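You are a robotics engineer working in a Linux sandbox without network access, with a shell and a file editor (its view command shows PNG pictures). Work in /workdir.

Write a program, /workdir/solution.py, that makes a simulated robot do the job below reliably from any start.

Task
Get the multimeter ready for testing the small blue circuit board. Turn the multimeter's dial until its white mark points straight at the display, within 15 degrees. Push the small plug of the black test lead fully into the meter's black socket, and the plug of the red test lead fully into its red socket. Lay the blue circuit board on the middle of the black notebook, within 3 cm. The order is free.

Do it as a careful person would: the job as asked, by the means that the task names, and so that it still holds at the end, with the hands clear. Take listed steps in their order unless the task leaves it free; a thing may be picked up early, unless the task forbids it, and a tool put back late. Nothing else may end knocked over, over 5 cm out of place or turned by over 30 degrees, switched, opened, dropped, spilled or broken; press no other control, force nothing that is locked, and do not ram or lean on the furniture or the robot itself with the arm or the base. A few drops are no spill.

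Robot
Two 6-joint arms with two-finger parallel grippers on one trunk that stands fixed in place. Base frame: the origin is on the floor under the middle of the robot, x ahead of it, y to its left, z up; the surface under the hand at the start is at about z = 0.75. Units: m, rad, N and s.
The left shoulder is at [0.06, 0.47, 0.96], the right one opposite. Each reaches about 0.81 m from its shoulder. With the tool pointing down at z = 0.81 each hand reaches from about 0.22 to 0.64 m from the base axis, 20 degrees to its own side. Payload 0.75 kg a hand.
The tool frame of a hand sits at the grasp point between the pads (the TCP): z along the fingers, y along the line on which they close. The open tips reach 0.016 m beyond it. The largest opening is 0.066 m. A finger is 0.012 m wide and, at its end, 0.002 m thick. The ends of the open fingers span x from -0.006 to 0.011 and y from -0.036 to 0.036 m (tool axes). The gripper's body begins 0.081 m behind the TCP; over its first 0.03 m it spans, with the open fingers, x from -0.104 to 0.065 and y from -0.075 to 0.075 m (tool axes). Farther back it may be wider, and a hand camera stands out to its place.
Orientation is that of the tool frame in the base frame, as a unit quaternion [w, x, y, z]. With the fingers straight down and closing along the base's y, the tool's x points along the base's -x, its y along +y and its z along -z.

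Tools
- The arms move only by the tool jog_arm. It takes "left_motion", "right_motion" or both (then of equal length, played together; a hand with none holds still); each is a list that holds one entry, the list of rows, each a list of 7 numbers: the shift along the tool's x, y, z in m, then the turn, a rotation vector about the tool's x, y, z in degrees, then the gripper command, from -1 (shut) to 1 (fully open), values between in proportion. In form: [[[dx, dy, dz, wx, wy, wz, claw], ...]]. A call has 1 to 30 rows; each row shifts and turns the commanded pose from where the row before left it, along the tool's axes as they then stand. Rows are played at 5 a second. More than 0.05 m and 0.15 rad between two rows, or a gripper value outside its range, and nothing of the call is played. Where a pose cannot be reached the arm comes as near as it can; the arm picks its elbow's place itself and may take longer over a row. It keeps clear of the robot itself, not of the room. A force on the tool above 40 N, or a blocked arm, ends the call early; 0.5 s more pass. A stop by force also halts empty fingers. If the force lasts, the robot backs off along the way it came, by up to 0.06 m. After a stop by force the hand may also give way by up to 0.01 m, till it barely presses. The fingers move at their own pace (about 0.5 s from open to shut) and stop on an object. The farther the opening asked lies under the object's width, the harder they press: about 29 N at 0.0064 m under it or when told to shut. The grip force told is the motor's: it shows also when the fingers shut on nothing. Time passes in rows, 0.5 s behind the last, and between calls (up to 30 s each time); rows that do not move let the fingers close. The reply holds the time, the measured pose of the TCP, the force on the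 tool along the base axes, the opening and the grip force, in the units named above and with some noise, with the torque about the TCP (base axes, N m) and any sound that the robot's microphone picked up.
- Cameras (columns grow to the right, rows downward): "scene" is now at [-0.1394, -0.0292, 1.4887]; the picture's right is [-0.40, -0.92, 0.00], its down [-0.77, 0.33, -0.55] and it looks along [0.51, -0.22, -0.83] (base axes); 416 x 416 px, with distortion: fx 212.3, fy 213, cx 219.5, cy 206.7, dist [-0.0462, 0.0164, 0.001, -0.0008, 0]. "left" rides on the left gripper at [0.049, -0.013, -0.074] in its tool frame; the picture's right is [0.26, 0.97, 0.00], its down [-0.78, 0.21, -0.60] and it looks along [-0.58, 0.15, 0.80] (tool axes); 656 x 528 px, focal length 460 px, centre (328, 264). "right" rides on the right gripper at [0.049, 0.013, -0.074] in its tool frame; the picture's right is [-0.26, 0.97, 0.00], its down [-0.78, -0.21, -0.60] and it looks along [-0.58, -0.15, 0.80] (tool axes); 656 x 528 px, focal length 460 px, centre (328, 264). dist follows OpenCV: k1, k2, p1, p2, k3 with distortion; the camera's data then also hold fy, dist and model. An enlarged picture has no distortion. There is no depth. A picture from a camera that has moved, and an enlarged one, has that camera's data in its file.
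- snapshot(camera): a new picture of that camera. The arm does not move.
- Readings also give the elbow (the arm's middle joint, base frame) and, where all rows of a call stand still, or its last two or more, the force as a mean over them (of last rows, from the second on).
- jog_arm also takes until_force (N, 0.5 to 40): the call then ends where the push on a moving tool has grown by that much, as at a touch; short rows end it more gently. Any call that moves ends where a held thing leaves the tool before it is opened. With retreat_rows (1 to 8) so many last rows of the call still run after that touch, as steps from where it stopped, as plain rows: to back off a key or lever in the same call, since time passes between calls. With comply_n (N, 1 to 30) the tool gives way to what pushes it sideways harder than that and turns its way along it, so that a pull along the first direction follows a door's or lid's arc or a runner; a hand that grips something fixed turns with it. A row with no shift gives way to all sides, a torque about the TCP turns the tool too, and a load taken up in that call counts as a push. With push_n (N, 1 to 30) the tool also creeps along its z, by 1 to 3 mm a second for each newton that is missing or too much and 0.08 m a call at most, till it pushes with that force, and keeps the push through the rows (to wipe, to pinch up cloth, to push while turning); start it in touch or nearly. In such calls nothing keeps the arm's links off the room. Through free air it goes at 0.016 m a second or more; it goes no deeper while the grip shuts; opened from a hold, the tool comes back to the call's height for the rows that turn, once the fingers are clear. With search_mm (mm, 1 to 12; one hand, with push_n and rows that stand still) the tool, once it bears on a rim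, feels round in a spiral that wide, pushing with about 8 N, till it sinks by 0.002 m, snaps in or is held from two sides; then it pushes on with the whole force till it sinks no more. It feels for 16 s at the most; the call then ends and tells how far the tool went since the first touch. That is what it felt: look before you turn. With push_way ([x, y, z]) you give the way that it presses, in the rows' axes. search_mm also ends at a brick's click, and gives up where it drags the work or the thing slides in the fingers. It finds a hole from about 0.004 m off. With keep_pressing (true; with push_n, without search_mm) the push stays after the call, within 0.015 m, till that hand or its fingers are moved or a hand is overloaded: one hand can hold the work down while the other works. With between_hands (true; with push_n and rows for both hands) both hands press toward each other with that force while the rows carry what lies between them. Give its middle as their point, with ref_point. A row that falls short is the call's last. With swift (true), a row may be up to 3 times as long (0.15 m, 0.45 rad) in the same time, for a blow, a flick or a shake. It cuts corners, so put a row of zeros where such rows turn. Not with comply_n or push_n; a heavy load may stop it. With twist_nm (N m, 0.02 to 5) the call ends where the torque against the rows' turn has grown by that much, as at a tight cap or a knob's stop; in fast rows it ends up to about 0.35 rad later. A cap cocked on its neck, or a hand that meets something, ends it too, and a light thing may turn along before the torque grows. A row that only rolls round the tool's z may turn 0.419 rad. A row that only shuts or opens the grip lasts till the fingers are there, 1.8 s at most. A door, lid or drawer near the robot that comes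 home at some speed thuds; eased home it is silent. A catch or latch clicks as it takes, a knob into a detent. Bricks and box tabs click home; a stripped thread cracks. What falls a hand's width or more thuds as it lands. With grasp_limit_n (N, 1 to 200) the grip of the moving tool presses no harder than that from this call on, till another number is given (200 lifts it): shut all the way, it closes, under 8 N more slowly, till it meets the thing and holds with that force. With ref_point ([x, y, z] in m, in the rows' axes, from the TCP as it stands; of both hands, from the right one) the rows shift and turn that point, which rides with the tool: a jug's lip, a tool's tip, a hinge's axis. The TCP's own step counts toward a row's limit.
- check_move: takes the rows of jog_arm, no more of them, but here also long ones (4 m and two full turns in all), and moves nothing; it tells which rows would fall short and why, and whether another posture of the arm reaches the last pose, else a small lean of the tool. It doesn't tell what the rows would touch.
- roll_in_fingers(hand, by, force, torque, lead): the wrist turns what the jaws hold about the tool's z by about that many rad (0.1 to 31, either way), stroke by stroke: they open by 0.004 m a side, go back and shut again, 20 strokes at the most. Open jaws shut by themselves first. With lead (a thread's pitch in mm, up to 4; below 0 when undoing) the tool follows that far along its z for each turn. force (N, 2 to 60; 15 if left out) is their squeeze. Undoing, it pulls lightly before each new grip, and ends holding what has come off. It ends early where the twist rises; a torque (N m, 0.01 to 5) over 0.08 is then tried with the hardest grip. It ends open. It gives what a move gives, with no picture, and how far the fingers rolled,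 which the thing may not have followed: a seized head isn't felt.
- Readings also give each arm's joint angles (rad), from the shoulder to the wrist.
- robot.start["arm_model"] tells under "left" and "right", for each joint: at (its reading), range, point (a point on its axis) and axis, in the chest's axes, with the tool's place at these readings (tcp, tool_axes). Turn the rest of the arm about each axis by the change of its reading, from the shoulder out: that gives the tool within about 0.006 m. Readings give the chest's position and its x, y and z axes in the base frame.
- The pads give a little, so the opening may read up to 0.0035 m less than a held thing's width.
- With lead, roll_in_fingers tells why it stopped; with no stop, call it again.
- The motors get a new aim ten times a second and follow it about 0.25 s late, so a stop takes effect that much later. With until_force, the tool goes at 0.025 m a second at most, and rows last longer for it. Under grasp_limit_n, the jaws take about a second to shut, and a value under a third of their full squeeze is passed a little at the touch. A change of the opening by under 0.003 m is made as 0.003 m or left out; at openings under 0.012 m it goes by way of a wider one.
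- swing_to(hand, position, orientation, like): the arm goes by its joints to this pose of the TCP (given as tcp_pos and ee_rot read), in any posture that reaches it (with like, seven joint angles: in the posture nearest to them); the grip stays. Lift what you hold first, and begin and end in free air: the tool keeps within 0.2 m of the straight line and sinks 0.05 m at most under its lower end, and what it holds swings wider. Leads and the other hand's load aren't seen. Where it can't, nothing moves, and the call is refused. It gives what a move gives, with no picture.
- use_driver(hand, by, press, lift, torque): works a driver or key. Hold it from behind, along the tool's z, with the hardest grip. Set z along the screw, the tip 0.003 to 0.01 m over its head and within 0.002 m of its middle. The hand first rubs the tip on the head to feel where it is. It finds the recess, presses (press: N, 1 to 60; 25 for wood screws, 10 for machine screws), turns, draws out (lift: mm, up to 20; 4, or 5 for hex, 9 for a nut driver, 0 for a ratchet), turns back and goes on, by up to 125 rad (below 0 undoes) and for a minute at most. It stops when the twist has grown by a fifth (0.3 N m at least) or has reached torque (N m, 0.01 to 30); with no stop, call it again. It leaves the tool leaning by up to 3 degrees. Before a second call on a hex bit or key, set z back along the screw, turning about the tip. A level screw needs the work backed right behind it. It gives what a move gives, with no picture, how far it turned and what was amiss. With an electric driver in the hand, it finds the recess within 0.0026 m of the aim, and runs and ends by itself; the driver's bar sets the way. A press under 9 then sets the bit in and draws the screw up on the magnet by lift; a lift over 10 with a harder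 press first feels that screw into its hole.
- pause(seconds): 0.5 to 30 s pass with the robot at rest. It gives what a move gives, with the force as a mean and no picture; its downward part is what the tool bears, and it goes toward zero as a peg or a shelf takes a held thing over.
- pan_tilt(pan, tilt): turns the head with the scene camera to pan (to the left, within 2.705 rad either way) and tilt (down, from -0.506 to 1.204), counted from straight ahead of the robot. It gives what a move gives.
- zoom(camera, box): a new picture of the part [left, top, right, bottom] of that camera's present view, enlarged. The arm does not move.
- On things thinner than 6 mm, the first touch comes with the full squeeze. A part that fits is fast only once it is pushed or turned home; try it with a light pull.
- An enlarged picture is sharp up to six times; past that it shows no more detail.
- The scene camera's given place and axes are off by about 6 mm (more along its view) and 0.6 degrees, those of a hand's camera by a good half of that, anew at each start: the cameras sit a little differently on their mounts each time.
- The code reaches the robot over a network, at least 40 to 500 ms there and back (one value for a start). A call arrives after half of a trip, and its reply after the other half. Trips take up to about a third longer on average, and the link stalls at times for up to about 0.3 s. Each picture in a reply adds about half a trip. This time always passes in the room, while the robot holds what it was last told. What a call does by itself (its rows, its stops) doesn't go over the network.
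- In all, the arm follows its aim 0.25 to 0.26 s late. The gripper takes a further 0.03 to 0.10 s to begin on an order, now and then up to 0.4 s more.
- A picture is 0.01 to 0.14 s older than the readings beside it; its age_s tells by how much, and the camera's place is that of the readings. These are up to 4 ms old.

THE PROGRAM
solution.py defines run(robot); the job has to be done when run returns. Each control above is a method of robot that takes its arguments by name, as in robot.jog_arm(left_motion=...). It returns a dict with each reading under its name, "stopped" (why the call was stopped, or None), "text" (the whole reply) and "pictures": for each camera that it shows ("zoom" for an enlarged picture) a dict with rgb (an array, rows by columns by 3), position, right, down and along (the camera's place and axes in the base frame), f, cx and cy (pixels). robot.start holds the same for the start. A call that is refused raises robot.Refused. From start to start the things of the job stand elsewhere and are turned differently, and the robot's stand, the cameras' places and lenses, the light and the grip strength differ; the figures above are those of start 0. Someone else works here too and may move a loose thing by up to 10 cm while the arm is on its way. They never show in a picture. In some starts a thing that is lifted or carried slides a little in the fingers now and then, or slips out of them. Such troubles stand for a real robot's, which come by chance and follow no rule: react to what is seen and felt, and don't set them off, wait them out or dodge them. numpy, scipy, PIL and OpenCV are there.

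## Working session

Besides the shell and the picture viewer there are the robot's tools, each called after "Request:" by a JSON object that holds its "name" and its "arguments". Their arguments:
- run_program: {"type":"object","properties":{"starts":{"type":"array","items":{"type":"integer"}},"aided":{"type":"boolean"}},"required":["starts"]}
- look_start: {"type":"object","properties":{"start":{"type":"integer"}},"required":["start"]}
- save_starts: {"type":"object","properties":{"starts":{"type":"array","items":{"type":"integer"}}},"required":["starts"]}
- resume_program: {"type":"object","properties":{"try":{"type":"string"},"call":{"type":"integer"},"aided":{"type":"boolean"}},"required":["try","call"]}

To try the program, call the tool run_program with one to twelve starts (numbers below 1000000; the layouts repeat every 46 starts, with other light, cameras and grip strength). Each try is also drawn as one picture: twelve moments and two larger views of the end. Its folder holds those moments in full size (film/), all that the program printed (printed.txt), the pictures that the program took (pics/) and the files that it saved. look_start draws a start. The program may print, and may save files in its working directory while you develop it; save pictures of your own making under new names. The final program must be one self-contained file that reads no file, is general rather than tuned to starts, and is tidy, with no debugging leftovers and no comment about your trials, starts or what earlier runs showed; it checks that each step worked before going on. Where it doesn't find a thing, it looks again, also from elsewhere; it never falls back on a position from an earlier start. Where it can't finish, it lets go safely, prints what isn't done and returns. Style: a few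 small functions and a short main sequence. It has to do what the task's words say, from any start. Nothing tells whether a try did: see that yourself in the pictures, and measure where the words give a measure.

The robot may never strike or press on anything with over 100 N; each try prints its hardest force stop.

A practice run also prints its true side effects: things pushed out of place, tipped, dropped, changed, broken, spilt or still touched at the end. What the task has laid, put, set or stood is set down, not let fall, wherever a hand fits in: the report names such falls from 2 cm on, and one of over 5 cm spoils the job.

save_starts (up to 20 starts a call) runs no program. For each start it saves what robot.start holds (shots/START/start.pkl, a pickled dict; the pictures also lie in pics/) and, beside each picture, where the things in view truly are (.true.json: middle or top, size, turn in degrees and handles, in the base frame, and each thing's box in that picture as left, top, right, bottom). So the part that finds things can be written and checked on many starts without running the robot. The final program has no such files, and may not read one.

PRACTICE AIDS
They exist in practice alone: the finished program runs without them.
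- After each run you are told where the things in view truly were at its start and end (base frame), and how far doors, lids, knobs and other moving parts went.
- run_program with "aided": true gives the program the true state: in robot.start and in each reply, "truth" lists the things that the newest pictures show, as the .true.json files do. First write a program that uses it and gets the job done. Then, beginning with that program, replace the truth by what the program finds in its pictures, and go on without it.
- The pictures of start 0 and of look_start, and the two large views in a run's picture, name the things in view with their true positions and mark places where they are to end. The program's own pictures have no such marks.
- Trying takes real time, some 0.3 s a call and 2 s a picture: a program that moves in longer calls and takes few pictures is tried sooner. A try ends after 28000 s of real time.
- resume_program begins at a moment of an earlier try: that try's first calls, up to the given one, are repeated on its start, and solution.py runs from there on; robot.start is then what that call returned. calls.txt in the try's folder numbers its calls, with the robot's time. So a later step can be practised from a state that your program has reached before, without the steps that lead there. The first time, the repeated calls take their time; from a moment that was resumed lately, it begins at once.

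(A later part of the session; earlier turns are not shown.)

```bash
cd /workdir; cat runs/072_start108/log.txt | cut -c1-220 | sed -n 1,260p
```

```text
  travel left 0.81 [ 250.  320. 1000.] yaw 135.0 z [ 0. -0. -1.]
  travel right 0.81 [ 250. -320. 1000.] yaw -135.0 z [ 0.  0. -1.]
keep 1 survey
meter 0.57 [457.2  78.2 776. ] yaw -20.0 z [0. 0. 1.] [(array([0.48, 0.34]), array([0.89, 0.58]))]
  travel left 0.81 [430.4  93.6 863.3] yaw 135.4 z [-0.062  0.061 -0.996]
sight 44 [459.7  75.4 772. ] yaw -19.9 z [ 0.012 -0.024  1.   ]
keep 2 sight
offsets [ -4.2  -5.1  -2.6   7.9 -16.    1.1   9.3  -4.4   8.4] [0.2]
  travel left 0.81 [461.9 126.6 854.8] yaw 27.1 z [ 0.301 -0.297 -0.906]
sight 47 [466.4  62.2 778.3] yaw -19.4 z [-0.001  0.016  1.   ]
keep 3 sight
offsets [-12.4 -18.8  24.   15.1 -24.4 -69.3   6.1  -4.5 -46.4] [2.2 2.4]
  travel left 0.81 [421.9  67.3 861. ] yaw -116.4 z [ 0.301 -0.297 -0.906]
sight 45 [459.   74.  773.6] yaw -22.4 z [-0.004 -0.014  1.   ]
keep 4 sight
offsets [-12.7 -11.    8.4  15.6 -20.1 -76.5   8.1  -5.3 -51. ] [1.6 3.4 2.6]
  travel left 0.81 [402.2 121.5 836.7] yaw 135.4 z [ 0.301 -0.297 -0.906]
sight 36 [465.6  72.3 775.4] yaw -22.6 z [-0.014 -0.016  1.   ]
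keep 5 sight
offsets [-10.3 -13.8  13.1  11.8 -22.7 -69.6   8.   -4.9 -47.2] [1.3 4.2 3.1 3.2]
mount left [ 2.  -4.7 -5.8] [0.81 0.8  0.81 0.82 0.81]
offsets [ -8.   -0.5   8.7   1.2 -28.1 -12.4   6.5  -4.   -1.6] [1.3 2.8 4.1 3.2]
  travel left 0.81 [437.6  89.8 844.9] yaw 135.4 z [-0.062  0.061 -0.996]
sight 43 [461.5  72.  776.4] yaw -20.2 z [-0.    -0.009  1.   ]
keep 6 sight
mark 181 0.7
  travel left 0.84 [460.   73.5 822.2] yaw 161.1 z [ 0.099 -0.098 -0.99 ]
sight 37 [460.2  71.3 775.7] yaw -20.0 z [ 0.001 -0.009  1.   ]
keep 7 sight
   glide [ 1.1 -1.   0.5] [-2.9  7.6 10.6  1.7 -4.8 -2.4]
   nudge [-1.1  1.  -0.5] [-0.8 -0.3 -1.2] [-1.9  6.8  6.7 -5.7  0.3 -2.2]
   nudge [0.8 0.3 1.2] [-1.2  1.7 -1.3] [ -2.2 -32.6   6.   -2.8  -6.7  -3.5]
   nudge [ 1.2 -1.7  1.3] [ 0.6  0.4 -0.5] [ -2.2 -34.1   7.2   0.9  -6.8  -8.1]
   nudge [-0.6 -0.4 -3.5] [-0.4  0.7 -0.7] [-2.2  8.2  4.5  1.9 -6.1 -5.1]
dial shut None [458.3  73.3 795.8] yaw 161.5 z [ 0.096 -0.094 -0.991] [-11.3  10.8   2.5] [-0.33, -0.32, 0.0] 0.0057 25.9 []
HEARD ['heard: click, click']
dial turned None [461.   75.8 794.7] yaw 70.7 z [ 0.097 -0.094 -0.991] [ 8.8 -7.2 16.4] [0.17, 0.36, 0.13] 0.006 26.1 ['heard: click, click']
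   glide [ 0.1 -1.6 -1.8] [  0.8 -34.9   8.2  -0.2   1.2  -9.9]
  travel left 0.84 [432.5  64.4 842.4] yaw -116.6 z [ 0.299 -0.298 -0.906]
sight 46 [461.1  70.8 776.3] yaw -20.0 z [ 0.004 -0.003  1.   ]
keep 8 sight
mark 92 0.93
  travel left 0.81 [ 250.  320. 1000.] yaw 135.0 z [ 0. -0. -1.]
keep 9 survey
board 0.63 [454.5 -66.  750. ] yaw 150.0 z [0. 0. 1.]
notebook 0.94 [637. -66. 750.] yaw 0.0 z [0. 0. 1.]
  travel right 0.81 [425.6  75.4 862.2] yaw 125.2 z [ 0.252  0.339 -0.906]
sight 45 [460.5  64.3 776.5] yaw -19.6 z [-0.01   0.031  0.999]
keep 10 sight
offsets [ -3.4   2.1   1.2  21.  -23.1   9.9  -0.6  -0.6  -9.1] [0.1]
  travel right 0.81 [471.7  22.9 855.4] yaw -18.3 z [ 0.252  0.339 -0.906]
sight 47 [454.2  68.3 773.4] yaw -20.5 z [-0.007  0.002  1.   ]
keep 11 sight
offsets [  2.    2.3  -3.8 -10.9 -17.8 105.3  -0.6  -2.9 -84.4] [1.7 1.7]
  travel right 0.81 [413.   20.5 838.2] yaw -126.6 z [ 0.252  0.339 -0.906]
sight 33 [459.3  70.7 776.5] yaw -24.2 z [ 0.007 -0.006  1.   ]
keep 12 sight
offsets [  2.8  -3.1   7.8 -17.1 -23.8 118.2  -0.8  -3.7 -90.6] [2.4 2.2 1.4]
  travel right 0.81 [452.7 -10.6 898.9] yaw -71.2 z [ 0.103  0.139 -0.985]
sight 41 [465.   65.1 774.3] yaw -26.3 z [-0.017  0.014  1.   ]
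keep 13 sight
offsets [ -5.8  -2.7   5.7  14.5 -21.   58.1  -1.7  -3.5 -54.8] [3.4 2.3 2.1 0.9]
mount right [ 3.  -3.4 -2. ] [0.93 0.31 0.93 0.93 0.93]
offsets [ -9.4   5.6  -4.   29.9 -18.4  -9.3  -2.   -3.4   0.9] [1.2 1.1 1.  0.6]
  travel right 0.81 [431.8 -78.6 828.9] yaw -134.3 z [-0.061 -0.062 -0.996]
see board 0.71 [452.4 -75.1 750. ] yaw -42.0 z [0. 0. 1.]
keep 14 board
PLAN leads 0 1 False []
PLAN board right 0.054 0.037 [451.4 -76.2 767.5] yaw -132.0 z [ 0.173  0.192 -0.966] [621.1 -84.5 780.3] yaw -145.5 z [ 0.53   0.364 -0.766]
  travel right 0.81 [451.4 -76.2 797.5] yaw -132.0 z [ 0.173  0.192 -0.966]
see board 0.71 [453.1 -75.1 750. ] yaw -42.0 z [0. 0. 1.]
keep 15 board
   glide [-0.7 -1.  -1. ] [-1.5  7.9  4.5  0.9 -7.2  3.3]
   glide [0.7 0.7 1.2] [ 1.4  9.6 -3.   4.1 -5.  -7.5]
board shut None [451.9 -74.8 767. ] yaw -132.0 z [ 0.173  0.197 -0.965] [ -9.1 -10.1   4.2] [-0.02, -0.03, 0.03] 0.0408 25.8 []
keep 16 laid
  travel right 0.81 [621.1 -84.5 802.3] yaw -145.5 z [ 0.53   0.364 -0.766]
   glide [2.  2.2 4.3] [ -3.9  11.6  -0.4   3.8  -5.6 -11.4]
   nudge [-2.  -2.2 -4.3] [2.  2.2 4.3] [-3.7 13.6  4.7 -6.8  0.  -4.6]
   nudge [-2.  -2.2 -4.3] [1.9 1.4 4.1] [ -4.8  16.2   9.8   1.4   1.8 -15.3]
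   nudge [-1.9 -1.4 -4.1] [1.4 0.9 4.1] [-3.7 20.3 12.9 -7.5  1.5 -2.4]
board laid None [622.5 -83.5 782.4] yaw -144.8 z [ 0.53   0.359 -0.768] [-2.2 -0.9  8.5] [-0.07, 0.22, -0.03] 0.0408 25.8 []
keep 17 laid
   glide [-2.1 -1.6 -6.1] [  1.9 -37.9  12.   -4.5 -12.8  -3.4]
  travel right 0.81 [ 250. -320. 1000.] yaw -135.0 z [ 0.  0. -1.]
keep 18 survey
board 0.73 [648. -69. 750.] yaw 130.0 z [0. 0. 1.]
notebook 0.9 [637. -66. 750.] yaw 0.0 z [0. 0. 1.]
keep 19 survey
guess 0.83 [354.6  66.  750. ] yaw 0.0 z [0. 0. 1.]
  travel left 0.81 [356.7  71.5 815.1] yaw 71.0 z [-0.051  0.07  -0.996]
see plug red 1.51 [362.5  62.6 751.3] yaw 0.5 z [-0.008 -0.006  1.   ] 0
keep 20 plug
  travel left 0.81 [ 250.  320. 1000.] yaw 135.0 z [ 0. -0. -1.]
keep 21 survey
guess 0.65 [262.  -46.5 750. ] yaw -40.0 z [0. 0. 1.]
  travel right 0.81 [264.2 -50.7 815.9] yaw -60.4 z [-0.038 -0.079 -0.996]
see plug black 0.99 [265.9 -52.6 748.5] yaw -35.4 z [0.003 0.012 1.   ] -1
see plug black 1.0 [265.8 -52.6 748.6] yaw -35.4 z [0.007 0.009 1.   ] -1
see plug black 0.49 [244.3 -55.7 755.8] yaw -84.2 z [ 0.985  0.102 -0.138] -98
see plug black 0.8 [266.  -52.9 765. ] yaw -33.5 z [ 0.086  0.288 -0.954] -163
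keep 22 plug
  travel right 0.81 [ 250. -320. 1000.] yaw -135.0 z [ 0.  0. -1.]
  travel left 0.81 [356.9  62.7 815.1] yaw 126.6 z [-0.052  0.07  -0.996]
see plug red 1.69 [359.7  61.9 751.3] yaw 0.3 z [-0.004 -0.016  1.   ] 1
keep 23 plug
PLAN red 0.94 left flip 180 tilt 22 swing 45
  travel left 0.81 [375.3  61.9 804.3] yaw 0.3 z [-0.371 -0.002 -0.929]
see plug red 1.9 [366.3  60.2 750.1] yaw 1.0 z [-0.014  0.001  1.   ] 0
keep 24 plug
   glide [ 0.  -1.5  1.4] [ 0.7  6.8 12.3  1.6 -7.6 -7.3]
   nudge [-0.   1.5 -1.4] [-0.3  0.8 -1.4] [ 0.5  8.8  4.   3.4 -0.4 -7.2]
see plug red 2.25 [365.8  60.5 749.6] yaw 0.7 z [-0.01   0.002  1.   ] 0
keep 25 plug
   glide [-0.2  0.9  0.8] [ 1.2  9.9  6.   6.1 -0.8 -8. ]
plug shut None [368.   61.9 771.5] yaw 0.6 z [-0.368  0.002 -0.93 ] [-15.7  17.7   4.7] [-0.27, -0.39, 0.16] 0.0075 26.3 []
see held 1.58 [-2.1  0.3  1.1 -0.1 -0.  -0.7] 0.0075
keep 26 held
  travel left 0.81 [457.6  51.5 826.8] yaw 115.1 z [ 0.159 -0.339 -0.927]
see held 1.65 [-0.2  0.1 -0.1 -0.2  0.  -3.3] 0.0078
keep 27 held
sight 26 [460.7  74.9 775.3] yaw -19.7 z [-0.001 -0.007  1.   ]
keep 28 sight
   glide [ 1.2  0.6 -0.5] [ 3.2  9.2 -6.1 -5.7 -3.   2. ]
   glide [0.2 0.9 0.6] [ 2.9 11.9  2.7 -2.7 -2.6 -5.9]
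see held 1.66 [ 0.1  0.   0.1 -0.3 -0.  -3.4] 0.0078
keep 29 held
glimpse 24 30 [-0.  -0.1  0.2 -0.1  0.   0.1]
keep 30 sight
  over [ 2.4 -1.2  9.6 -0.2 -0.3 -0. ]
   nudge [-0.  -2.6 -3.7] [-0.9  0.5 -0.6] [  1.7  10.5  -0.6   6.4  -7.2 -11.7]
see held 1.6 [-0.1  0.1  0.1  0.1  0.6 -3.7] 0.0078
keep 31 held
glimpse 26 28 [-0.3  0.1 -0.1 -0.   0.  -0.1]
keep 32 sight
  over [1.2 0.4 4.8 0.3 0.4 0.9]
   nudge [ 0.9 -0.9 -1.3] [ 0.2 -2.7  1.2] [ 0.9  9.8  0.6 -0.2 -2.8 -2.8]
   nudge [-0.2  2.7 -1.2] [-0.  -0.7  0.3] [-0.4 10.1  0.6  0.7 -0.4 -6.7]
   nudge [ 0.   0.7 -0.3] [ 0.1 -0.6  0.2] [ 0.2  9.9  0.6 -4.6  2.1 -2.3]
   nudge [-0.1  0.6 -0.2] [-0.2  0.2 -0. ] [-0.   9.3  2.4 -3.1 -1.6 -0. ]
   nudge [ 0.2 -0.2 -2.5] [-0.   0.3  2. ] [ 0.  13.3  2.3 -1.2 -5.8 -7.5]
  press 6 [0.1 0.4 2. ] [ 4.6 -5.8 10.9] False
  press 10 [0.  0.7 2. ] [ 0.8 -2.  12.5] False
  press 14 [-0.1  0.8  2. ] [ 14.5 -14.5  17.9] False
  press 18 [-0.8  1.4  1.4] [-3.2  3.2 17.8] False
  press 22 [-0.8  1.4  1.4] [ 3.7 -3.  21.4] False
HEARD ['heard: snap']
  press 26 [-0.9  1.5  0.8] [-1.1  2.7 23. ] True
PUSH left 0.074 26 True
  eased [-4.8  9.1 -7.1] [-8.6  8.   6.8]
HEARD ['heard: pop']
   glide [ 0.4 -1.  -2.3] [  0.8 -33.5  -5.4   0.5   4.2  -3.3]
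  pulled [ 0.4 -0.9  2.7] [ 1.3 -2.5 -8.4] False
see held 0.35 [ -3.1  -1.1   5.9  -1.  -14.5 -10.5] 0.0054
keep 33 held
SEATS [(np.float64(inf), -90), (np.float64(inf), -75), (np.float64(inf), -60), (np.float64(inf), -45), (inf, -30), (np.float64(1.6), -15), (np.float64(0.5), 0), (np.float64(0.1), 15), (np.float64(1.1), 30), (np.float64(2
  travel left 0.84 [462.5  65.2 817.5] yaw 85.3 z [-0.049 -0.578 -0.815]
see held 0.65 [-2.5 -0.4 -0.8 -1.9  0.5  1.4] 0.0054
keep 34 held
sight 26 [458.4  80.6 773.9] yaw -17.5 z [-0.002 -0.006  1.   ]
keep 35 sight
   glide [ 1.8 -0.8  3.4] [ 2.9 11.8  4.4 -3.7 -1.4  1.1]
   glide [-1.8 -0.6 -1. ] [ 0.9  9.7  5.4 -2.9 -6.  -3.2]
   nudge [1.8 0.6 1. ] [-0.4  0.3 -1.9] [  0.6 -32.6   5.9  -1.1  -5.8  -2.9]
see held 0.73 [-2.2 -0.3 -0.8 -2.   0.3 -1.1] 0.0054
keep 36 held
glimpse 27 31 [-0.2 -0.3  0.  -0.   0.1 -0.1]
keep 37 sight
  over [-0.4 -1.1  7.9 -0.3 -0.2 -0.1]
STOPOVER
  travel left 0.84 [368.7  36.6 785.4] yaw 90.0 z [-0.    -0.572 -0.82 ]
   glide [ 2.2 -0.8  1.6] [ 3.  13.3  5.7 -2.  -1.1 -2.5]
   nudge [-2.2  0.8 -1.6] [-1.1  1.6 -2.9] [ 3.6  8.6  5.7  6.6 -4.4 -7.3]
   nudge [ 1.1 -1.6  2.9] [-0.8  0.8 -2.5] [  3.3 -33.2   5.1   7.7  -4.1  -8.4]
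   glide [ 1.2 -0.9  1.1] [ 2.2 10.8 -3.5 -2.4 -1.2  2. ]
plug stood None [369.8  35.8 765.5] yaw 89.9 z [ 0.004 -0.577 -0.817] [-4.7  5.7  5.2] [0.04, 0.37, -0.31] 0.0054 26.1 []
keep 38 stood
   glide [ 1.1  0.4 -0.1] [ -2.2 -28.5   6.2   6.2   2.3  -8.3]
keep 39 stood
SWEEP -1 1.98
  travel left 0.81 [473.5  42.6 819.5] yaw 72.5 z [-0.103 -0.321 -0.942]
glimpse 30 29 [ 1.5 -0.7  0.9 -0.1 -0.1 -0.2]
keep 40 sight
   glide [-0.4 -0.4  0.6] [-1.6  4.1  6.  -0.  -7.4 -4.7]
keep 41 swept
   nudge [-25.1  13.3  -0.6] [ 0.9 -1.9  1.1] [-0.7  2.6  7.7 -0.   1.  -5.3]
keep 42 swept
keep 43 swept
  travel left 0.84 [354.6  54.  812. ] yaw 125.8 z [ 0.102 -0.141 -0.985]
see plug red 0.91 [357.1  21.9 750. ] yaw 94.6 z [0.386 0.396 0.833] 25
see plug red 1.47 [366.3  23.4 754.7] yaw 76.6 z [-0.878  0.3    0.372] -68
keep 44 plug
PLAN hand red left 0.19 flip 22 [360.  60. 815.] yaw 150.0 z [-0.321 -0.557  0.766]
  travel left 0.81 [ 250.  320. 1000.] yaw 135.0 z [ 0. -0. -1.]
  travel left 0.81 [363.6  55.6 802.6] yaw 76.6 z [-0.087 -0.364 -0.927]
see plug red 1.79 [369.6  25.  753.7] yaw 76.3 z [-0.882  0.294  0.368] -68
keep 45 plug
   glide [1.  1.5 2.3] [ 4.  14.4 -9.6  2.5 -2.5 -3. ]
   nudge [-1.  -1.5 -2.3] [ 0.2 -1.8 -0. ] [ 3.2 10.8 -3.8 -2.  -3.6  3.2]
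   nudge [-0.2  1.8  0. ] [ 0.8 -0.1 -0.8] [ 3.4 10.7 -3.8  1.1 -0.8  0. ]
see plug red 1.91 [370.5  25.1 752.9] yaw 81.6 z [-0.748  0.289  0.597] -51
keep 46 plug
   glide [-1.1 -0.   0.4] [ 3.4 11.4  2.7 -7.  -2.4  6.1]
plug shut None [363.6  46.  772.1] yaw 81.5 z [-0.058 -0.372 -0.926] [ 1.6 -1.6  4.5] [0.21, 0.24, -0.15] 0.0 20.7 []
TROUBLE the plug is not in the fingers 
   glide [ 2.   0.3 -0.5] [  0.7 -31.4  10.1   0.2  -4.1   4.3]
  travel left 0.81 [ 250.  320. 1000.] yaw 135.0 z [ 0. -0. -1.]
keep 47 survey
meter 0.47 [440.7  96.6 776. ] yaw -30.0 z [0. 0. 1.] [(array([0.47, 0.34]), array([0.9 , 0.58]))]
  travel left 0.81 [350.9  28.3 813.3] yaw 179.9 z [ 0.098 -0.143 -0.985]
see plug red 0.98 [365.3  24.6 749.8] yaw 90.0 z [-0.426  0.036  0.904] -25
see plug red 1.38 [366.9  21.2 753.5] yaw 87.8 z [-0.59   0.272  0.761] -37
keep 48 plug
PLAN red 0.79 left flip 180 tilt 12 swing 60
  travel left 0.81 [363.6  45.1 799.8] yaw 87.8 z [-0.019 -0.502 -0.865]
see plug red 1.9 [370.1  26.3 752.2] yaw 87.9 z [-0.594  0.267  0.759] -37
keep 49 plug
   glide [-0.5  1.9 -0.7] [  3.7  12.9 -11.3  -5.3  -0.5   5.6]
   nudge [ 0.5 -1.9  0.7] [ 0.4 -0.2  0.5] [  2.5  11.4  -4.4  10.6  -6.1 -11.6]
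see plug red 2.15 [369.6  25.9 752.1] yaw 86.3 z [-0.666  0.267  0.697] -43
keep 50 plug
   glide [ 2.4 -1.8  4.1] [ 5.6 16.  -3.   2.7 -3.8 -3.9]
   nudge [-2.4  1.8 -4.1] [ 1.7 -1.8  2.4] [ 4.  19.5 -1.6  2.3  3.5 -2.3]
   nudge [-1.7  1.8 -2.4] [-1.  -1.3  0. ] [ 2.5 18.3 -1.1 -7.   3.3  7.8]
   nudge [ 1.   1.3 -0. ] [-1.1 -0.7 -0.5] [ 0.8 17.8  1.3 -1.9 -1.8  5.1]
plug shut None [363.7  32.2 768.5] yaw 84.1 z [-0.041 -0.489 -0.871] [-7.6  6.6  7.3] [-0.22, -0.37, 0.22] 0.0078 26.4 []
see held 0.31 [  3.3  -2.3  -0.4  -3.1 -10.3 -11.7] 0.006
keep 51 held
  travel left 0.81 [418.7  74.5 827.4] yaw 120.0 z [ 0.186 -0.322 -0.928]
see held 0.38 [ -0.4  -0.3  -1.7   0.6 -16.9 -12. ] 0.006
keep 52 held
sight 20 [445.3  90.5 775.5] yaw -25.6 z [-0.004 -0.009  1.   ]
keep 53 sight
   glide [-0.2  0.1 -2.4] [ -1.3 -26.3   2.9   0.3  -3.3  -3. ]
   glide [-1.3  0.2 -1.8] [ -2.   12.6  -4.6  19.5  -7.  -22.5]
   nudge [ 1.4 -0.3  1.8] [ 0.   0.2 -1.1] [ -1.  -27.8  -3.8  11.   -7.8 -12.5]
see held 0.56 [  0.    0.2  -0.   -1.5 -14.9  -8.2] 0.006
keep 54 held
glimpse 15 22 [-0.4  0.1 -1.1 -0.1  0.1 -0.3]
keep 55 sight
  over [ -0.7  -1.2  11.5  -0.5 -14.8   0.2]
STOPOVER
TROUBLE there is no room for a plug 
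  travel left 0.81 [364.2  32.3 783.7] yaw 84.3 z [-0.037 -0.49  -0.871]
   glide [-0.1 -0.5  1.6] [ 2.8 16.5 -6.6  1.3 -5.8 -1.5]
   glide [ 1.8 -1.1 -1. ] [  0.4 -29.    7.4  -5.6  -0.7   5.5]
  travel left 0.81 [ 250.  320. 1000.] yaw 135.0 z [ 0. -0. -1.]
keep 56 survey
meter 0.57 [440.8  94.6 776. ] yaw -25.0 z [0. 0. 1.] [(array([0.47, 0.34]), array([0.9 , 0.58]))]
  travel left 0.81 [434.1  51.1 840.8] yaw -117.8 z [ 0.117 -0.128 -0.985]
sight 53 [446.3  85.3 776.2] yaw -25.8 z [-0.001 -0.003  1.   ]
keep 57 sight
see plug red 0.49 [443.6  47.3 779.5] yaw -167.0 z [-0.177 -0.197  0.964] -9
see plug red 0.49 [443.9  48.1 779.1] yaw -63.1 z [-0.19  -0.242  0.952] 16
see plug red 0.24 [449.   55.  780.3] yaw 140.9 z [-0.519 -0.699  0.491] -60
see plug red 0.45 [441.6  45.5 790. ] yaw -76.5 z [ 0.201  0.192 -0.961] -166
keep 58 plug
  travel left 0.81 [364.7  42.6 813.4] yaw 14.7 z [ 0.098 -0.143 -0.985]
see plug red 0.44 [377.2  24.9 750.5] yaw 74.3 z [-0.278 -0.073  0.958] -14
see plug red 0.61 [371.4  32.7 753.4] yaw -25.7 z [-0.255 -0.67   0.697] 46
```

```bash
cd /workdir; python3 vw3.py 4 470 0.55 072_108:31,33,34,38,39,44,46,50; python3 tr.py 072_108 | head -70; cat dev/arm.py
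```

```text
2 sight [0.266, -0.059, 0.758] 143.0 0
2 sight [0.36, 0.056, 0.757] 179.0 0
26 held [0.355, 0.062, 0.776] 179.0 2
27 held [0.45, 0.047, 0.802] -70.0 1
29 held [0.455, 0.038, 0.795] -69.0 0
30 sight [0.455, 0.038, 0.794] -69.0 0
31 held [0.454, 0.037, 0.789] -68.0 0
33 held [0.452, 0.04, 0.787] -68.0 3
34 held [0.456, 0.048, 0.827] -96.0 21
35 sight [0.456, 0.049, 0.826] -96.0 21
36 held [0.454, 0.045, 0.794] -94.0 19
37 sight [0.454, 0.045, 0.795] -94.0 19
38 stood [0.363, 0.022, 0.762] -91.0 20
39 stood [0.361, 0.024, 0.757] -92.0 28
42 swept [0.359, 0.024, 0.757] -95.0 41
43 swept [0.356, 0.024, 0.756] -102.0 59
44 plug [0.356, 0.024, 0.756] -104.0 68
46 plug [0.357, 0.024, 0.757] -99.0 53
48 plug [0.358, 0.024, 0.757] -93.0 41
50 plug [0.357, 0.024, 0.757] -95.0 46
51 held [0.357, 0.023, 0.775] -96.0 87
52 held [0.408, 0.072, 0.794] -61.0 86
53 sight [0.409, 0.072, 0.796] -61.0 86
54 held [0.438, 0.048, 0.796] -57.0 87
55 sight [0.438, 0.047, 0.797] -57.0 88
57 sight [0.362, 0.021, 0.756] -106.0 106
62 plug [0.345, 0.051, 0.817] -21.0 44
63 plug [0.349, 0.05, 0.821] -28.0 44
64 plug [0.349, 0.05, 0.821] -28.0 43
65 held [0.35, 0.052, 0.82] -22.0 42
66 held [0.445, 0.055, 0.823] -107.0 1
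68 held [0.441, 0.053, 0.796] -107.0 1
69 sight [0.44, 0.053, 0.795] -107.0 1
70 held [0.439, 0.052, 0.79] -107.0 0
71 sight [0.439, 0.052, 0.789] -107.0 0
72 sight [0.45, 0.06, 0.787] -83.0 19
74 sight [0.45, 0.06, 0.787] -85.0 23
78 held [0.446, 0.06, 0.8] -86.0 31
79 held [0.448, 0.073, 0.805] -81.0 32
81 held [0.448, 0.062, 0.791] -82.0 30
82 sight [0.449, 0.062, 0.791] -82.0 30
83 stood [0.368, 0.092, 0.759] 179.0 30
84 stood [0.365, 0.092, 0.759] 174.0 48
89 plug [0.366, 0.092, 0.759] 174.0 50
91 plug [0.366, 0.092, 0.759] 172.0 51
93 plug [0.363, 0.088, 0.757] 162.0 67
97 plug [0.362, 0.086, 0.757] 166.0 66
101 plug [0.36, 0.087, 0.757] 163.0 63
104 held [0.265, -0.058, 0.785] 144.0 1
105 held [0.436, 0.049, 0.821] 55.0 1
107 held [0.438, 0.04, 0.795] 54.0 1
108 sight [0.438, 0.04, 0.796] 54.0 1
109 held [0.436, 0.04, 0.79] 53.0 1
111 sight [0.432, 0.032, 0.784] 53.0 0
114 sight [0.36, 0.087, 0.757] 158.0 54
119 plug [0.36, 0.088, 0.756] 153.0 67
123 plug [0.36, 0.088, 0.756] 153.0 69
132 plug [0.36, 0.088, 0.757] 150.0 72
144 plug [0.36, 0.089, 0.756] 149.0 81
151 sight [0.359, 0.089, 0.756] 149.0 83


JOINTS = [0, 1, 3, 4, 5, 6]  # the readings that belong to the six joints
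OPENING = 66 * MM
REACH = 0.59  # from the shoulder to the wrist
TIP = np.array([2.8, 0.0, 16.0]) * MM  # the middle of the shut fingertips, in the tool's frame
WRIST = np.array([0.0, 0.0, -0.2])
WIGGLE = np.array([0, 0, 0, 0, 0, 0.025])
# For each joint: how far its command leads it at rest, how much farther when it moves, and N m per rad.
SAG = np.array([0, -11, 2, 0, -4, -5]) * 0.001
FRICTION = np.array([2, 19.5, 4.5, 0, 0, 0]) * 0.001
STIFFNESS = np.array([43, 265, 227, 10, 37, 10.4])
HAND = np.vstack([grid((-0.104, 0.065, 9), (-0.075, 0.075, 8), (-0.081, -0.16, 3)),  # the gripper's body
                  grid((0.03, 0.07, 3), (-0.03, 0.03, 3), (-0.058, 0, 1))])  # its camera


def gap(points, blocks):
    """How near points come to any of the blocks (pose, half sizes); below zero inside one."""
    beyond = np.array([abs(apply(inverse(block), points)) - half for block, half in blocks])
    return np.min(norm(np.maximum(beyond, 0)) + np.minimum(beyond.max(-1), 0))


class Arm:
    """One arm. `aim` holds its commanded joint angles, `q` the measured ones; with `offsets`
    added these give `pose`, where the tool truly is."""

    def __init__(self, robot, name):
        self.robot, self.name = robot, name
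        model = robot.start["arm_model"][name]
        chest = frame(robot.start["chest position"], np.transpose(robot.start["chest axes"]))
        self.zero = np.array(model["at"])[JOINTS]
        self.limits = np.array(model["range"])[JOINTS]
        self.points = apply(chest, np.array(model["point"])[JOINTS])
        axes = np.array(model["axis"])[JOINTS] @ chest[:3, :3].T
        self.axes = axes / norm(axes)[:, None]
        self.tool = chest @ frame(model["tcp"], Rotation.from_matrix(np.transpose(model["tool_axes"])).as_matrix())
        self.shoulder, self.sense = self.points[1], np.sign(self.axes[0, 2])
        self.offsets, self.mount, self.calibrated = np.zeros(6), np.zeros(3), False
        self.sag = SAG.copy()
        self.claw, self.gripped_at, self.snapped = 1.0, None, False
        self.read(robot.start)
        self.aim = self.q
        self.lens = View(robot.start["pictures"][name])
        self.lens.pose = inverse(self.forward(self.q)[0]) @ self.lens.pose

    def read(self, reply):
        """Takes this arm's readings from a reply."""
        w, x, y, z = reply[self.name + "_ee_rot"]
        self.q = np.array(reply[self.name + "_joint angles"])[JOINTS]
        self.refine(frame(reply[self.name + "_tcp_pos"], Rotation.from_quat([x, y, z, w]).as_matrix()))
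        self.width = reply[self.name + "_width"]
        self.reply = self.hear(reply)
        self.force = np.array(reply[self.name + "_ft_force"])  # dbg

    def hear(self, reply):
        """Notes whether a plug was last heard to snap in or to pop out, and passes the reply on."""
        for sound in re.findall(r"\b(snap|pop)\b", reply.get("text", "")):
            self.snapped = sound == "snap"
        trace("HEARD", [l for l in reply.get("text", "").split("\n") if "heard" in l]) if "heard" in reply.get("text", "") else 0
        return reply

    def refine(self, told):
        """Brings the measured joint angles into line with a reading of the tool's pose."""
        pose, jacobian = self.forward(self.q)
        weights = np.array([4, 4, 4, 0.7, 0.7, 0.7]) * 3
        system = np.vstack([jacobian * weights[:, None], np.eye(6)])
        self.q = self.q + np.linalg.lstsq(system, np.r_[step_to(pose, told) * weights, np.zeros(6)], rcond=None)[0]

    def forward(self, q):
        """The tool's pose at these joint angles, and the Jacobian in the tool's axes."""
        pose, axes, points = np.eye(4), [], []
        for axis, point, angle in zip(self.axes, self.points, q - self.zero):
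            axes.append(pose[:3, :3] @ axis)
            points.append(apply(pose, point))
            rotation = cv2.Rodrigues(axis * angle)[0]
            pose = pose @ frame(point - rotation @ point, rotation)
        pose = pose @ self.tool
        shifts = np.cross(axes, pose[:3, 3] - points)
        return pose, np.hstack([shifts @ pose[:3, :3], np.array(axes) @ pose[:3, :3]]).T

    def pose_at(self, q):
        return self.forward(q + self.offsets)[0]

    @property
    def pose(self):
        return self.pose_at(self.q)

    @property
    def fingers(self):
        return [apply(self.pose, part) for part in finger_parts(self.width)]

    def bearing(self, point):
        out = point - self.shoulder
        return np.degrees(np.arctan2(out[1], out[0]))

    def slack(self, pose):
        """How much farther out the wrist could be."""
        return REACH - norm(apply(pose, WRIST) - self.shoulder)

    def strain(self, pose):
        """A cost for working with a stretched arm."""
        return max(1 - self.slack(pose) / 0.08, 0) ** 2

    def joints_for(self, goal, near=None, margin=0.02):
        """Elbow-up joint readings for a pose, or None where it is out of reach."""
        if self.slack(goal) < -6 * MM:
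            return None
        bearing = self.bearing(apply(goal, WRIST))
        q = np.radians([bearing * self.sense, 30, 70, 0, 75, wrap(bearing + 180 - heading(goal)) * self.sense])
        q = q if near is None else near + self.offsets
        for _ in range(30):
            pose, jacobian = self.forward(q)
            miss = step_to(pose, goal)
            if norm(miss) < 1e-5:
                q = q - self.offsets
                inside = (q > self.limits[:, 0] + margin) & (q < self.limits[:, 1] - margin)
                return q if inside.all() and q[4] > 0.12 + 4 * margin else None
            q = q + np.clip(np.linalg.solve(jacobian, miss), -0.3, 0.3)
        return None

    def reaches(self, pose, blocks, room=0.012):
        clear = self.slack(pose) > 0 and self.clearance(pose, blocks) > room
        return clear and self.joints_for(pose, margin=0.05) is not None

    def clearance(self, pose, blocks):
        """How near the hand's body and the forearm come to a block."""
        spread = grid((-0.04, 0.04, 2), (-0.04, 0.04, 2), (-0.04, 0, 1))
        forearm = np.linspace(apply(pose, WRIST), self.shoulder + 0.15 * UP, 12)[:, None] + spread
        return gap(np.vstack([apply(pose, HAND), *forearm]), blocks)

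    def play(self, aims):
        """Sends joint angles as rows of steps, and tells whether all were played."""
        rows = []
        for aim in aims:
            step = step_to(self.forward(self.aim)[0], self.forward(aim)[0])
            for part in np.linspace(self.aim, aim, int(max(norm(step[:3]) / 0.04, norm(step[3:]) / 0.135)) + 2)[1:]:
                step = step_to(self.forward(self.aim)[0], self.forward(part)[0])
                rows.append([*step[:3].tolist(), *np.degrees(step[3:]).tolist(), float(self.claw)])
                self.aim = part
        for first in range(0, len(rows), 30):
            self.read(self.robot.jog_arm(**{self.name + "_motion": [rows[first:first + 30]]}))
            note("jog", arm=self.name, aim=self.aim, q=self.q, force=self.force, torque=self.reply[self.name + "_ft_torque"], sag=self.sag.copy(), J=self.forward(self.q), line=len(LOG))
            if self.reply["stopped"]:
                trace("STOP", self.name, self.force, round(self.slack(self.pose), 3), self.reply["stopped"])
                self.aim = self.q
                return False
        return True

    def move(self, aims):
        """A stop is trouble, except near the end with a stretched arm, whose friction reads as a force."""
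        if not self.play(aims):
            short = norm(self.pose[:3, 3] - self.pose_at(aims[-1])[:3, 3])
            if "force" not in self.reply["stopped"] or self.slack(self.pose) > 0.07 or short > 0.03:
                raise Trouble(f"the {self.name} arm was stopped: {self.reply['stopped']}")

    def solve(self, goal, near=None):
        """Joint readings for a pose that has to be within reach."""
        q = self.joints_for(goal, near)
        if q is None:
            raise Trouble(f"a place is out of the {self.name} arm's reach")
        return q

    def between(self, start, end):
        """Joint angles from one set to another, with the tool on a straight line where it can be."""
        places = np.linspace(self.pose_at(start)[:3, 3], self.pose_at(end)[:3, 3], 11)
        path = np.linspace(start, end, 11)
        straight = [self.joints_for(frame(place, self.pose_at(q)[:3, :3]), q) for q, place in zip(path, places)]
        return list(path if any(q is None for q in straight) else straight)[1:]

    def lifted(self, q, height):
        """Joint angles with the tool raised to a height: straight up, or else by the shoulder alone."""
        pose = self.pose_at(q)
        rise = max(height - pose[2, 3], 0)
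        straight = self.joints_for(raised(pose, rise), q)
        return q - np.eye(6)[1] * rise / norm((pose[:3, 3] - self.shoulder)[:2]) if straight is None else straight

    def follow(self, path, pace=1.0):
        """Runs along a path through free air and comes to rest."""
        path = np.vstack([self.aim, path + self.sag])
        poses = [self.forward(q)[0] for q in path]
        steps = np.array([step_to(a, b) for a, b in zip(poses, poses[1:])])
        lengths = np.max([norm(steps[:, :3]) / 0.035, norm(steps[:, 3:]) / 0.13,
                          abs(np.diff(path, axis=0)[:, :3]).max(1) / 0.07], 0)
        stations = np.r_[0, np.cumsum(lengths)] / pace
        rows = np.linspace(0, stations[-1], int(stations[-1]) + 2)[1:]
        self.move([*np.column_stack([np.interp(rows, stations, angles) for angles in path.T]), *[path[-1]] * 3])
        if np.any(abs(self.aim - self.q - SAG) > FRICTION + 0.03):
            with suppress(self.robot.Refused):
                self.swing(path[-1] - self.sag + SAG)
        self.sag[3:] = (self.aim - self.q)[3:]

    def swing(self, aim):
        """Commands joint angles outright, for where the sum of the steps has strayed from `aim`."""
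        pose = self.forward(aim)[0]
        lead = self.aim - self.q  # dbg
        orientation = np.roll(Rotation.from_matrix(pose[:3, :3]).as_quat(), 1)
        self.read(self.robot.swing_to(hand=self.name, position=pose[:3, 3].tolist(), orientation=orientation.tolist(),
                                      like=np.insert(aim, 2, 0).tolist()))
        self.aim, self.sag = self.q if self.reply["stopped"] else aim, SAG.copy()
        trace("SWING", self.name, np.round(lead * 1e3), np.round((self.aim - self.q) * 1e3), self.reply["stopped"])

    def travel(self, goal, blocks, pace=1.0):
        """Goes to a pose by the lowest way that keeps the hand and what it holds off the blocks."""
        end, below = self.solve(goal), np.vstack([finger_edges(self.width), TIP + [0, 0, 0.01]])
        for height in DESK + np.array([0.06, 0.09, 0.13, 0.2]):
            up, above = self.lifted(self.q, height), self.lifted(end, height)
            across = self.between(up, above)
            poses = [self.pose_at(q) for q in across[:-1]]
            if min(min(self.clearance(pose, blocks), gap(apply(pose, below), blocks)) for pose in poses) > 12 * MM:
                break
        trace("  travel", self.name, round(height, 2), show(goal))
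        self.follow(self.between(self.q, up) + across + self.between(above, end), pace)

    def rise(self, height):
        """Goes slowly up, by at least this much."""
        self.follow(self.between(self.q, self.lifted(self.q, self.pose[2, 3] + height + 8 * MM)), 0.4)

    def turn_joints(self, change):
        """A short exact move, in which each sticky joint's command leads it by its friction. The last
        rows roll the tool to and fro, as the motors take no notice of a very small step."""
        before, jacobian = self.q, self.forward(self.q)[1]
        lead = self.aim - self.q
        edge = self.sag + FRICTION * np.sign(change)
        start = self.q + np.where((abs(lead - edge) > FRICTION / 3) & (change != 0), edge, lead)
        aims = np.linspace(start, start + change, int(norm(jacobian[:3] @ change) / 0.008) + 2)
        self.move([*aims, aims[-1] + WIGGLE, aims[-1]])
        moved = (self.q - before) * np.sign(change) > 0.002
        self.sag += 0.5 * moved * np.clip(self.aim - self.q - edge, -0.005, 0.005)
        self.sag[3:] = (self.aim - self.q)[3:]

    def glide(self, goal):
        self.turn_joints(self.solve(goal, self.q) - self.q)
        trace("   glide", np.round((apply(self.pose, TIP) - apply(goal, TIP)) * 1e3, 1), np.round((self.aim - self.q) * 1e3, 1))

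    def nudge(self, point, target):
        """Brings a point of the tool to a target near by, with the shoulder and the smooth wrist joints."""
        now = apply(self.pose, point)
        joints = np.eye(6)[[1, 3, 4] if abs(target[2] - now[2]) > 0.7 * MM else [3, 4]]
        rates = np.array([apply(self.pose_at(self.q + 0.001 * joint), point) - now for joint in joints]) / 0.001
        self.turn_joints(np.linalg.lstsq(rates.T, target - now, rcond=None)[0] @ joints)
        trace("   nudge", np.round((target - now) * 1e3, 1), np.round((apply(self.pose, point) - target) * 1e3, 1), np.round((self.aim - self.q) * 1e3, 1))

    def settle(self, goal, tolerance=MM, point=TIP):
        """Goes to a pose near by, and corrects till a point of the tool is where it should be."""
        if norm(step_to(self.pose, goal) / [0.008, 0.008, 0.008, 0.04, 0.04, 0.04]) > 1:
            self.glide(goal)
        if norm(apply(self.pose, point) - apply(goal, point)) > 0.014:
            raise Trouble(f"something is in the {self.name} hand's way")
        for _ in range(4):
            if norm((apply(self.pose, point) - apply(goal, point)) * [1, 1, 0.5]) < tolerance:
                break
            self.nudge(point, apply(goal, point))

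    def press(self, point, force, aims):
        """Plays joint angles with so much added that a point of the tool pushes with a force."""
        pose, jacobian = self.forward(self.q)
        force = force @ pose[:3, :3]
        return self.play(aims + np.r_[force, np.cross(point, force)] @ jacobian / STIFFNESS)

    def grip(self, width):
        self.claw = np.clip(2 * width / OPENING - 1, -1, 1)
        self.gripped_at, self.snapped = self.pose, False
        self.play([self.aim] * 3)

    def expect(self, thinnest, thickest, thing):
        """Makes sure that the shut fingers hold something of a thing's width."""
        if not thinnest < self.width < thickest:
            self.play([self.aim] * 5)
        if not thinnest < self.width < thickest:
            raise Trouble(f"{thing} is not in the fingers")

    def release(self, width):
        """Opens to a width, draws the fingers up and clear, and opens them fully."""
        self.grip(width)
        with suppress(Trouble):
            self.glide(backed(self.pose, 0.014))
        self.rise(0.016)
        self.grip(OPENING)

    def look(self, point=None, zoom=1.0):
        """A picture from the hand's camera, whole or enlarged round a point."""
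        if point is None:
            picture = self.hear(spy(self.robot.snapshot(camera=self.name)))["pictures"][self.name]
        else:
            half = self.lens.size / zoom / 2
            middle = self.lens.project(apply(inverse(self.pose), point) - self.mount)
            middle = np.clip(middle, half, self.lens.size - half)
            corners = np.int32([*(middle - half), *(middle + half)]).tolist()
            picture = self.hear(spy(self.robot.zoom(camera=self.name, box=corners)))["pictures"]["zoom"]
        view = View(picture)
        self.refine(view.pose @ inverse(self.lens.pose))
        view.pose = self.pose @ frame(self.mount) @ self.lens.pose
        return view

    def viewpoints(self, target, blocks, distance, slant=28):
        """Reachable poses that show a target between the open fingertips, the steepest first."""
        ray = turn("y", -slant)[:3, 2] - [0, 9 * self.lens.pose[1, 3], 0]
        fingers, found = np.vstack(finger_parts(OPENING)), []
        for lean, spin in product((-20, -5, 10, 25), (0, 55, -55, 110, -110)):
            axes = frame(target) @ downward(self.bearing(target), lean) @ turn("z", spin)
            for stretch in (1, 1.3, 1.6):
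                pose = axes @ frame(-self.lens.pose[:3, 3] - ray * distance * stretch)
                if gap(apply(pose, fingers), blocks) > 0.03 and self.reaches(pose, blocks, 0.03):
                    found.append((axes[2, :3] @ ray + 0.001 * abs(spin) + (self.strain(pose) + stretch - 1) / 5, pose))
                    break
        return [pose for flatness, pose in sorted(found, key=lambda entry: entry[0]) if flatness < -0.4]

    def fit_mount(self, views):
        """Finds the camera's shift on its mount from the open fingertips in several pictures."""
        bright = np.log(np.max([view.rgb.mean(-1) for view in views], 0) + 25)
        tips = [np.vstack([part[:4], (part[:4] + part[4:]) / 2]) for part in finger_parts(OPENING)]
        roots = [np.vstack([0.55 * part[:4] + 0.45 * part[4:], part[4:]]) for part in finger_parts(OPENING)]
        fits = [fit_outline(self.lens, -bright, frame(start), tips, [0.01] * 3 + [0.001] * 3,
                            np.array([6, 4, 2, 1, 1]) * MM, roots)
                for start in np.array([[0, 0, 0], [0, -4, 0], [0, 4, 0], [-4, 0, 0], [4, 0, 0]]) * MM]
        self.mount = -max(fits, key=lambda fit: fit[1])[0][:3, 3]
        trace("mount", self.name, np.round(self.mount * 1e3, 1), np.round([f[1] for f in fits], 2))

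    def fit_offsets(self, sights, meter):
        """Fits the joints' offsets so that all sights (q, meter from the camera's mount) show one
        level meter near the given one. Gives that meter."""
        def misses(x):
            pose = meter @ level([*x[6:8], 0], np.degrees(x[8]))
            steps = [step_to(pose, self.forward(q + x[:6])[0] @ frame(self.mount) @ seen) for q, seen in sights]
            prior = x / [0.03, 0.01, 0.015, 0.05, 0.05, 0.05, 0.008, 0.008, 1]
            return np.r_[np.ravel(np.divide(steps, [0.7 * MM] * 3 + [0.006] * 3)), prior]

        fit = least_squares(misses, np.r_[self.offsets, np.zeros(3)], loss="soft_l1", f_scale=2, x_scale=0.01)
        trace("offsets", np.round(fit.x * 1e3, 1), np.round(abs(fit.fun[:-9]).reshape(-1, 6).max(1), 1))
        self.offsets = fit.x[:6]
        return meter @ level([*fit.x[6:8], 0], np.degrees(fit.x[8])), abs(fit.fun).max()
```

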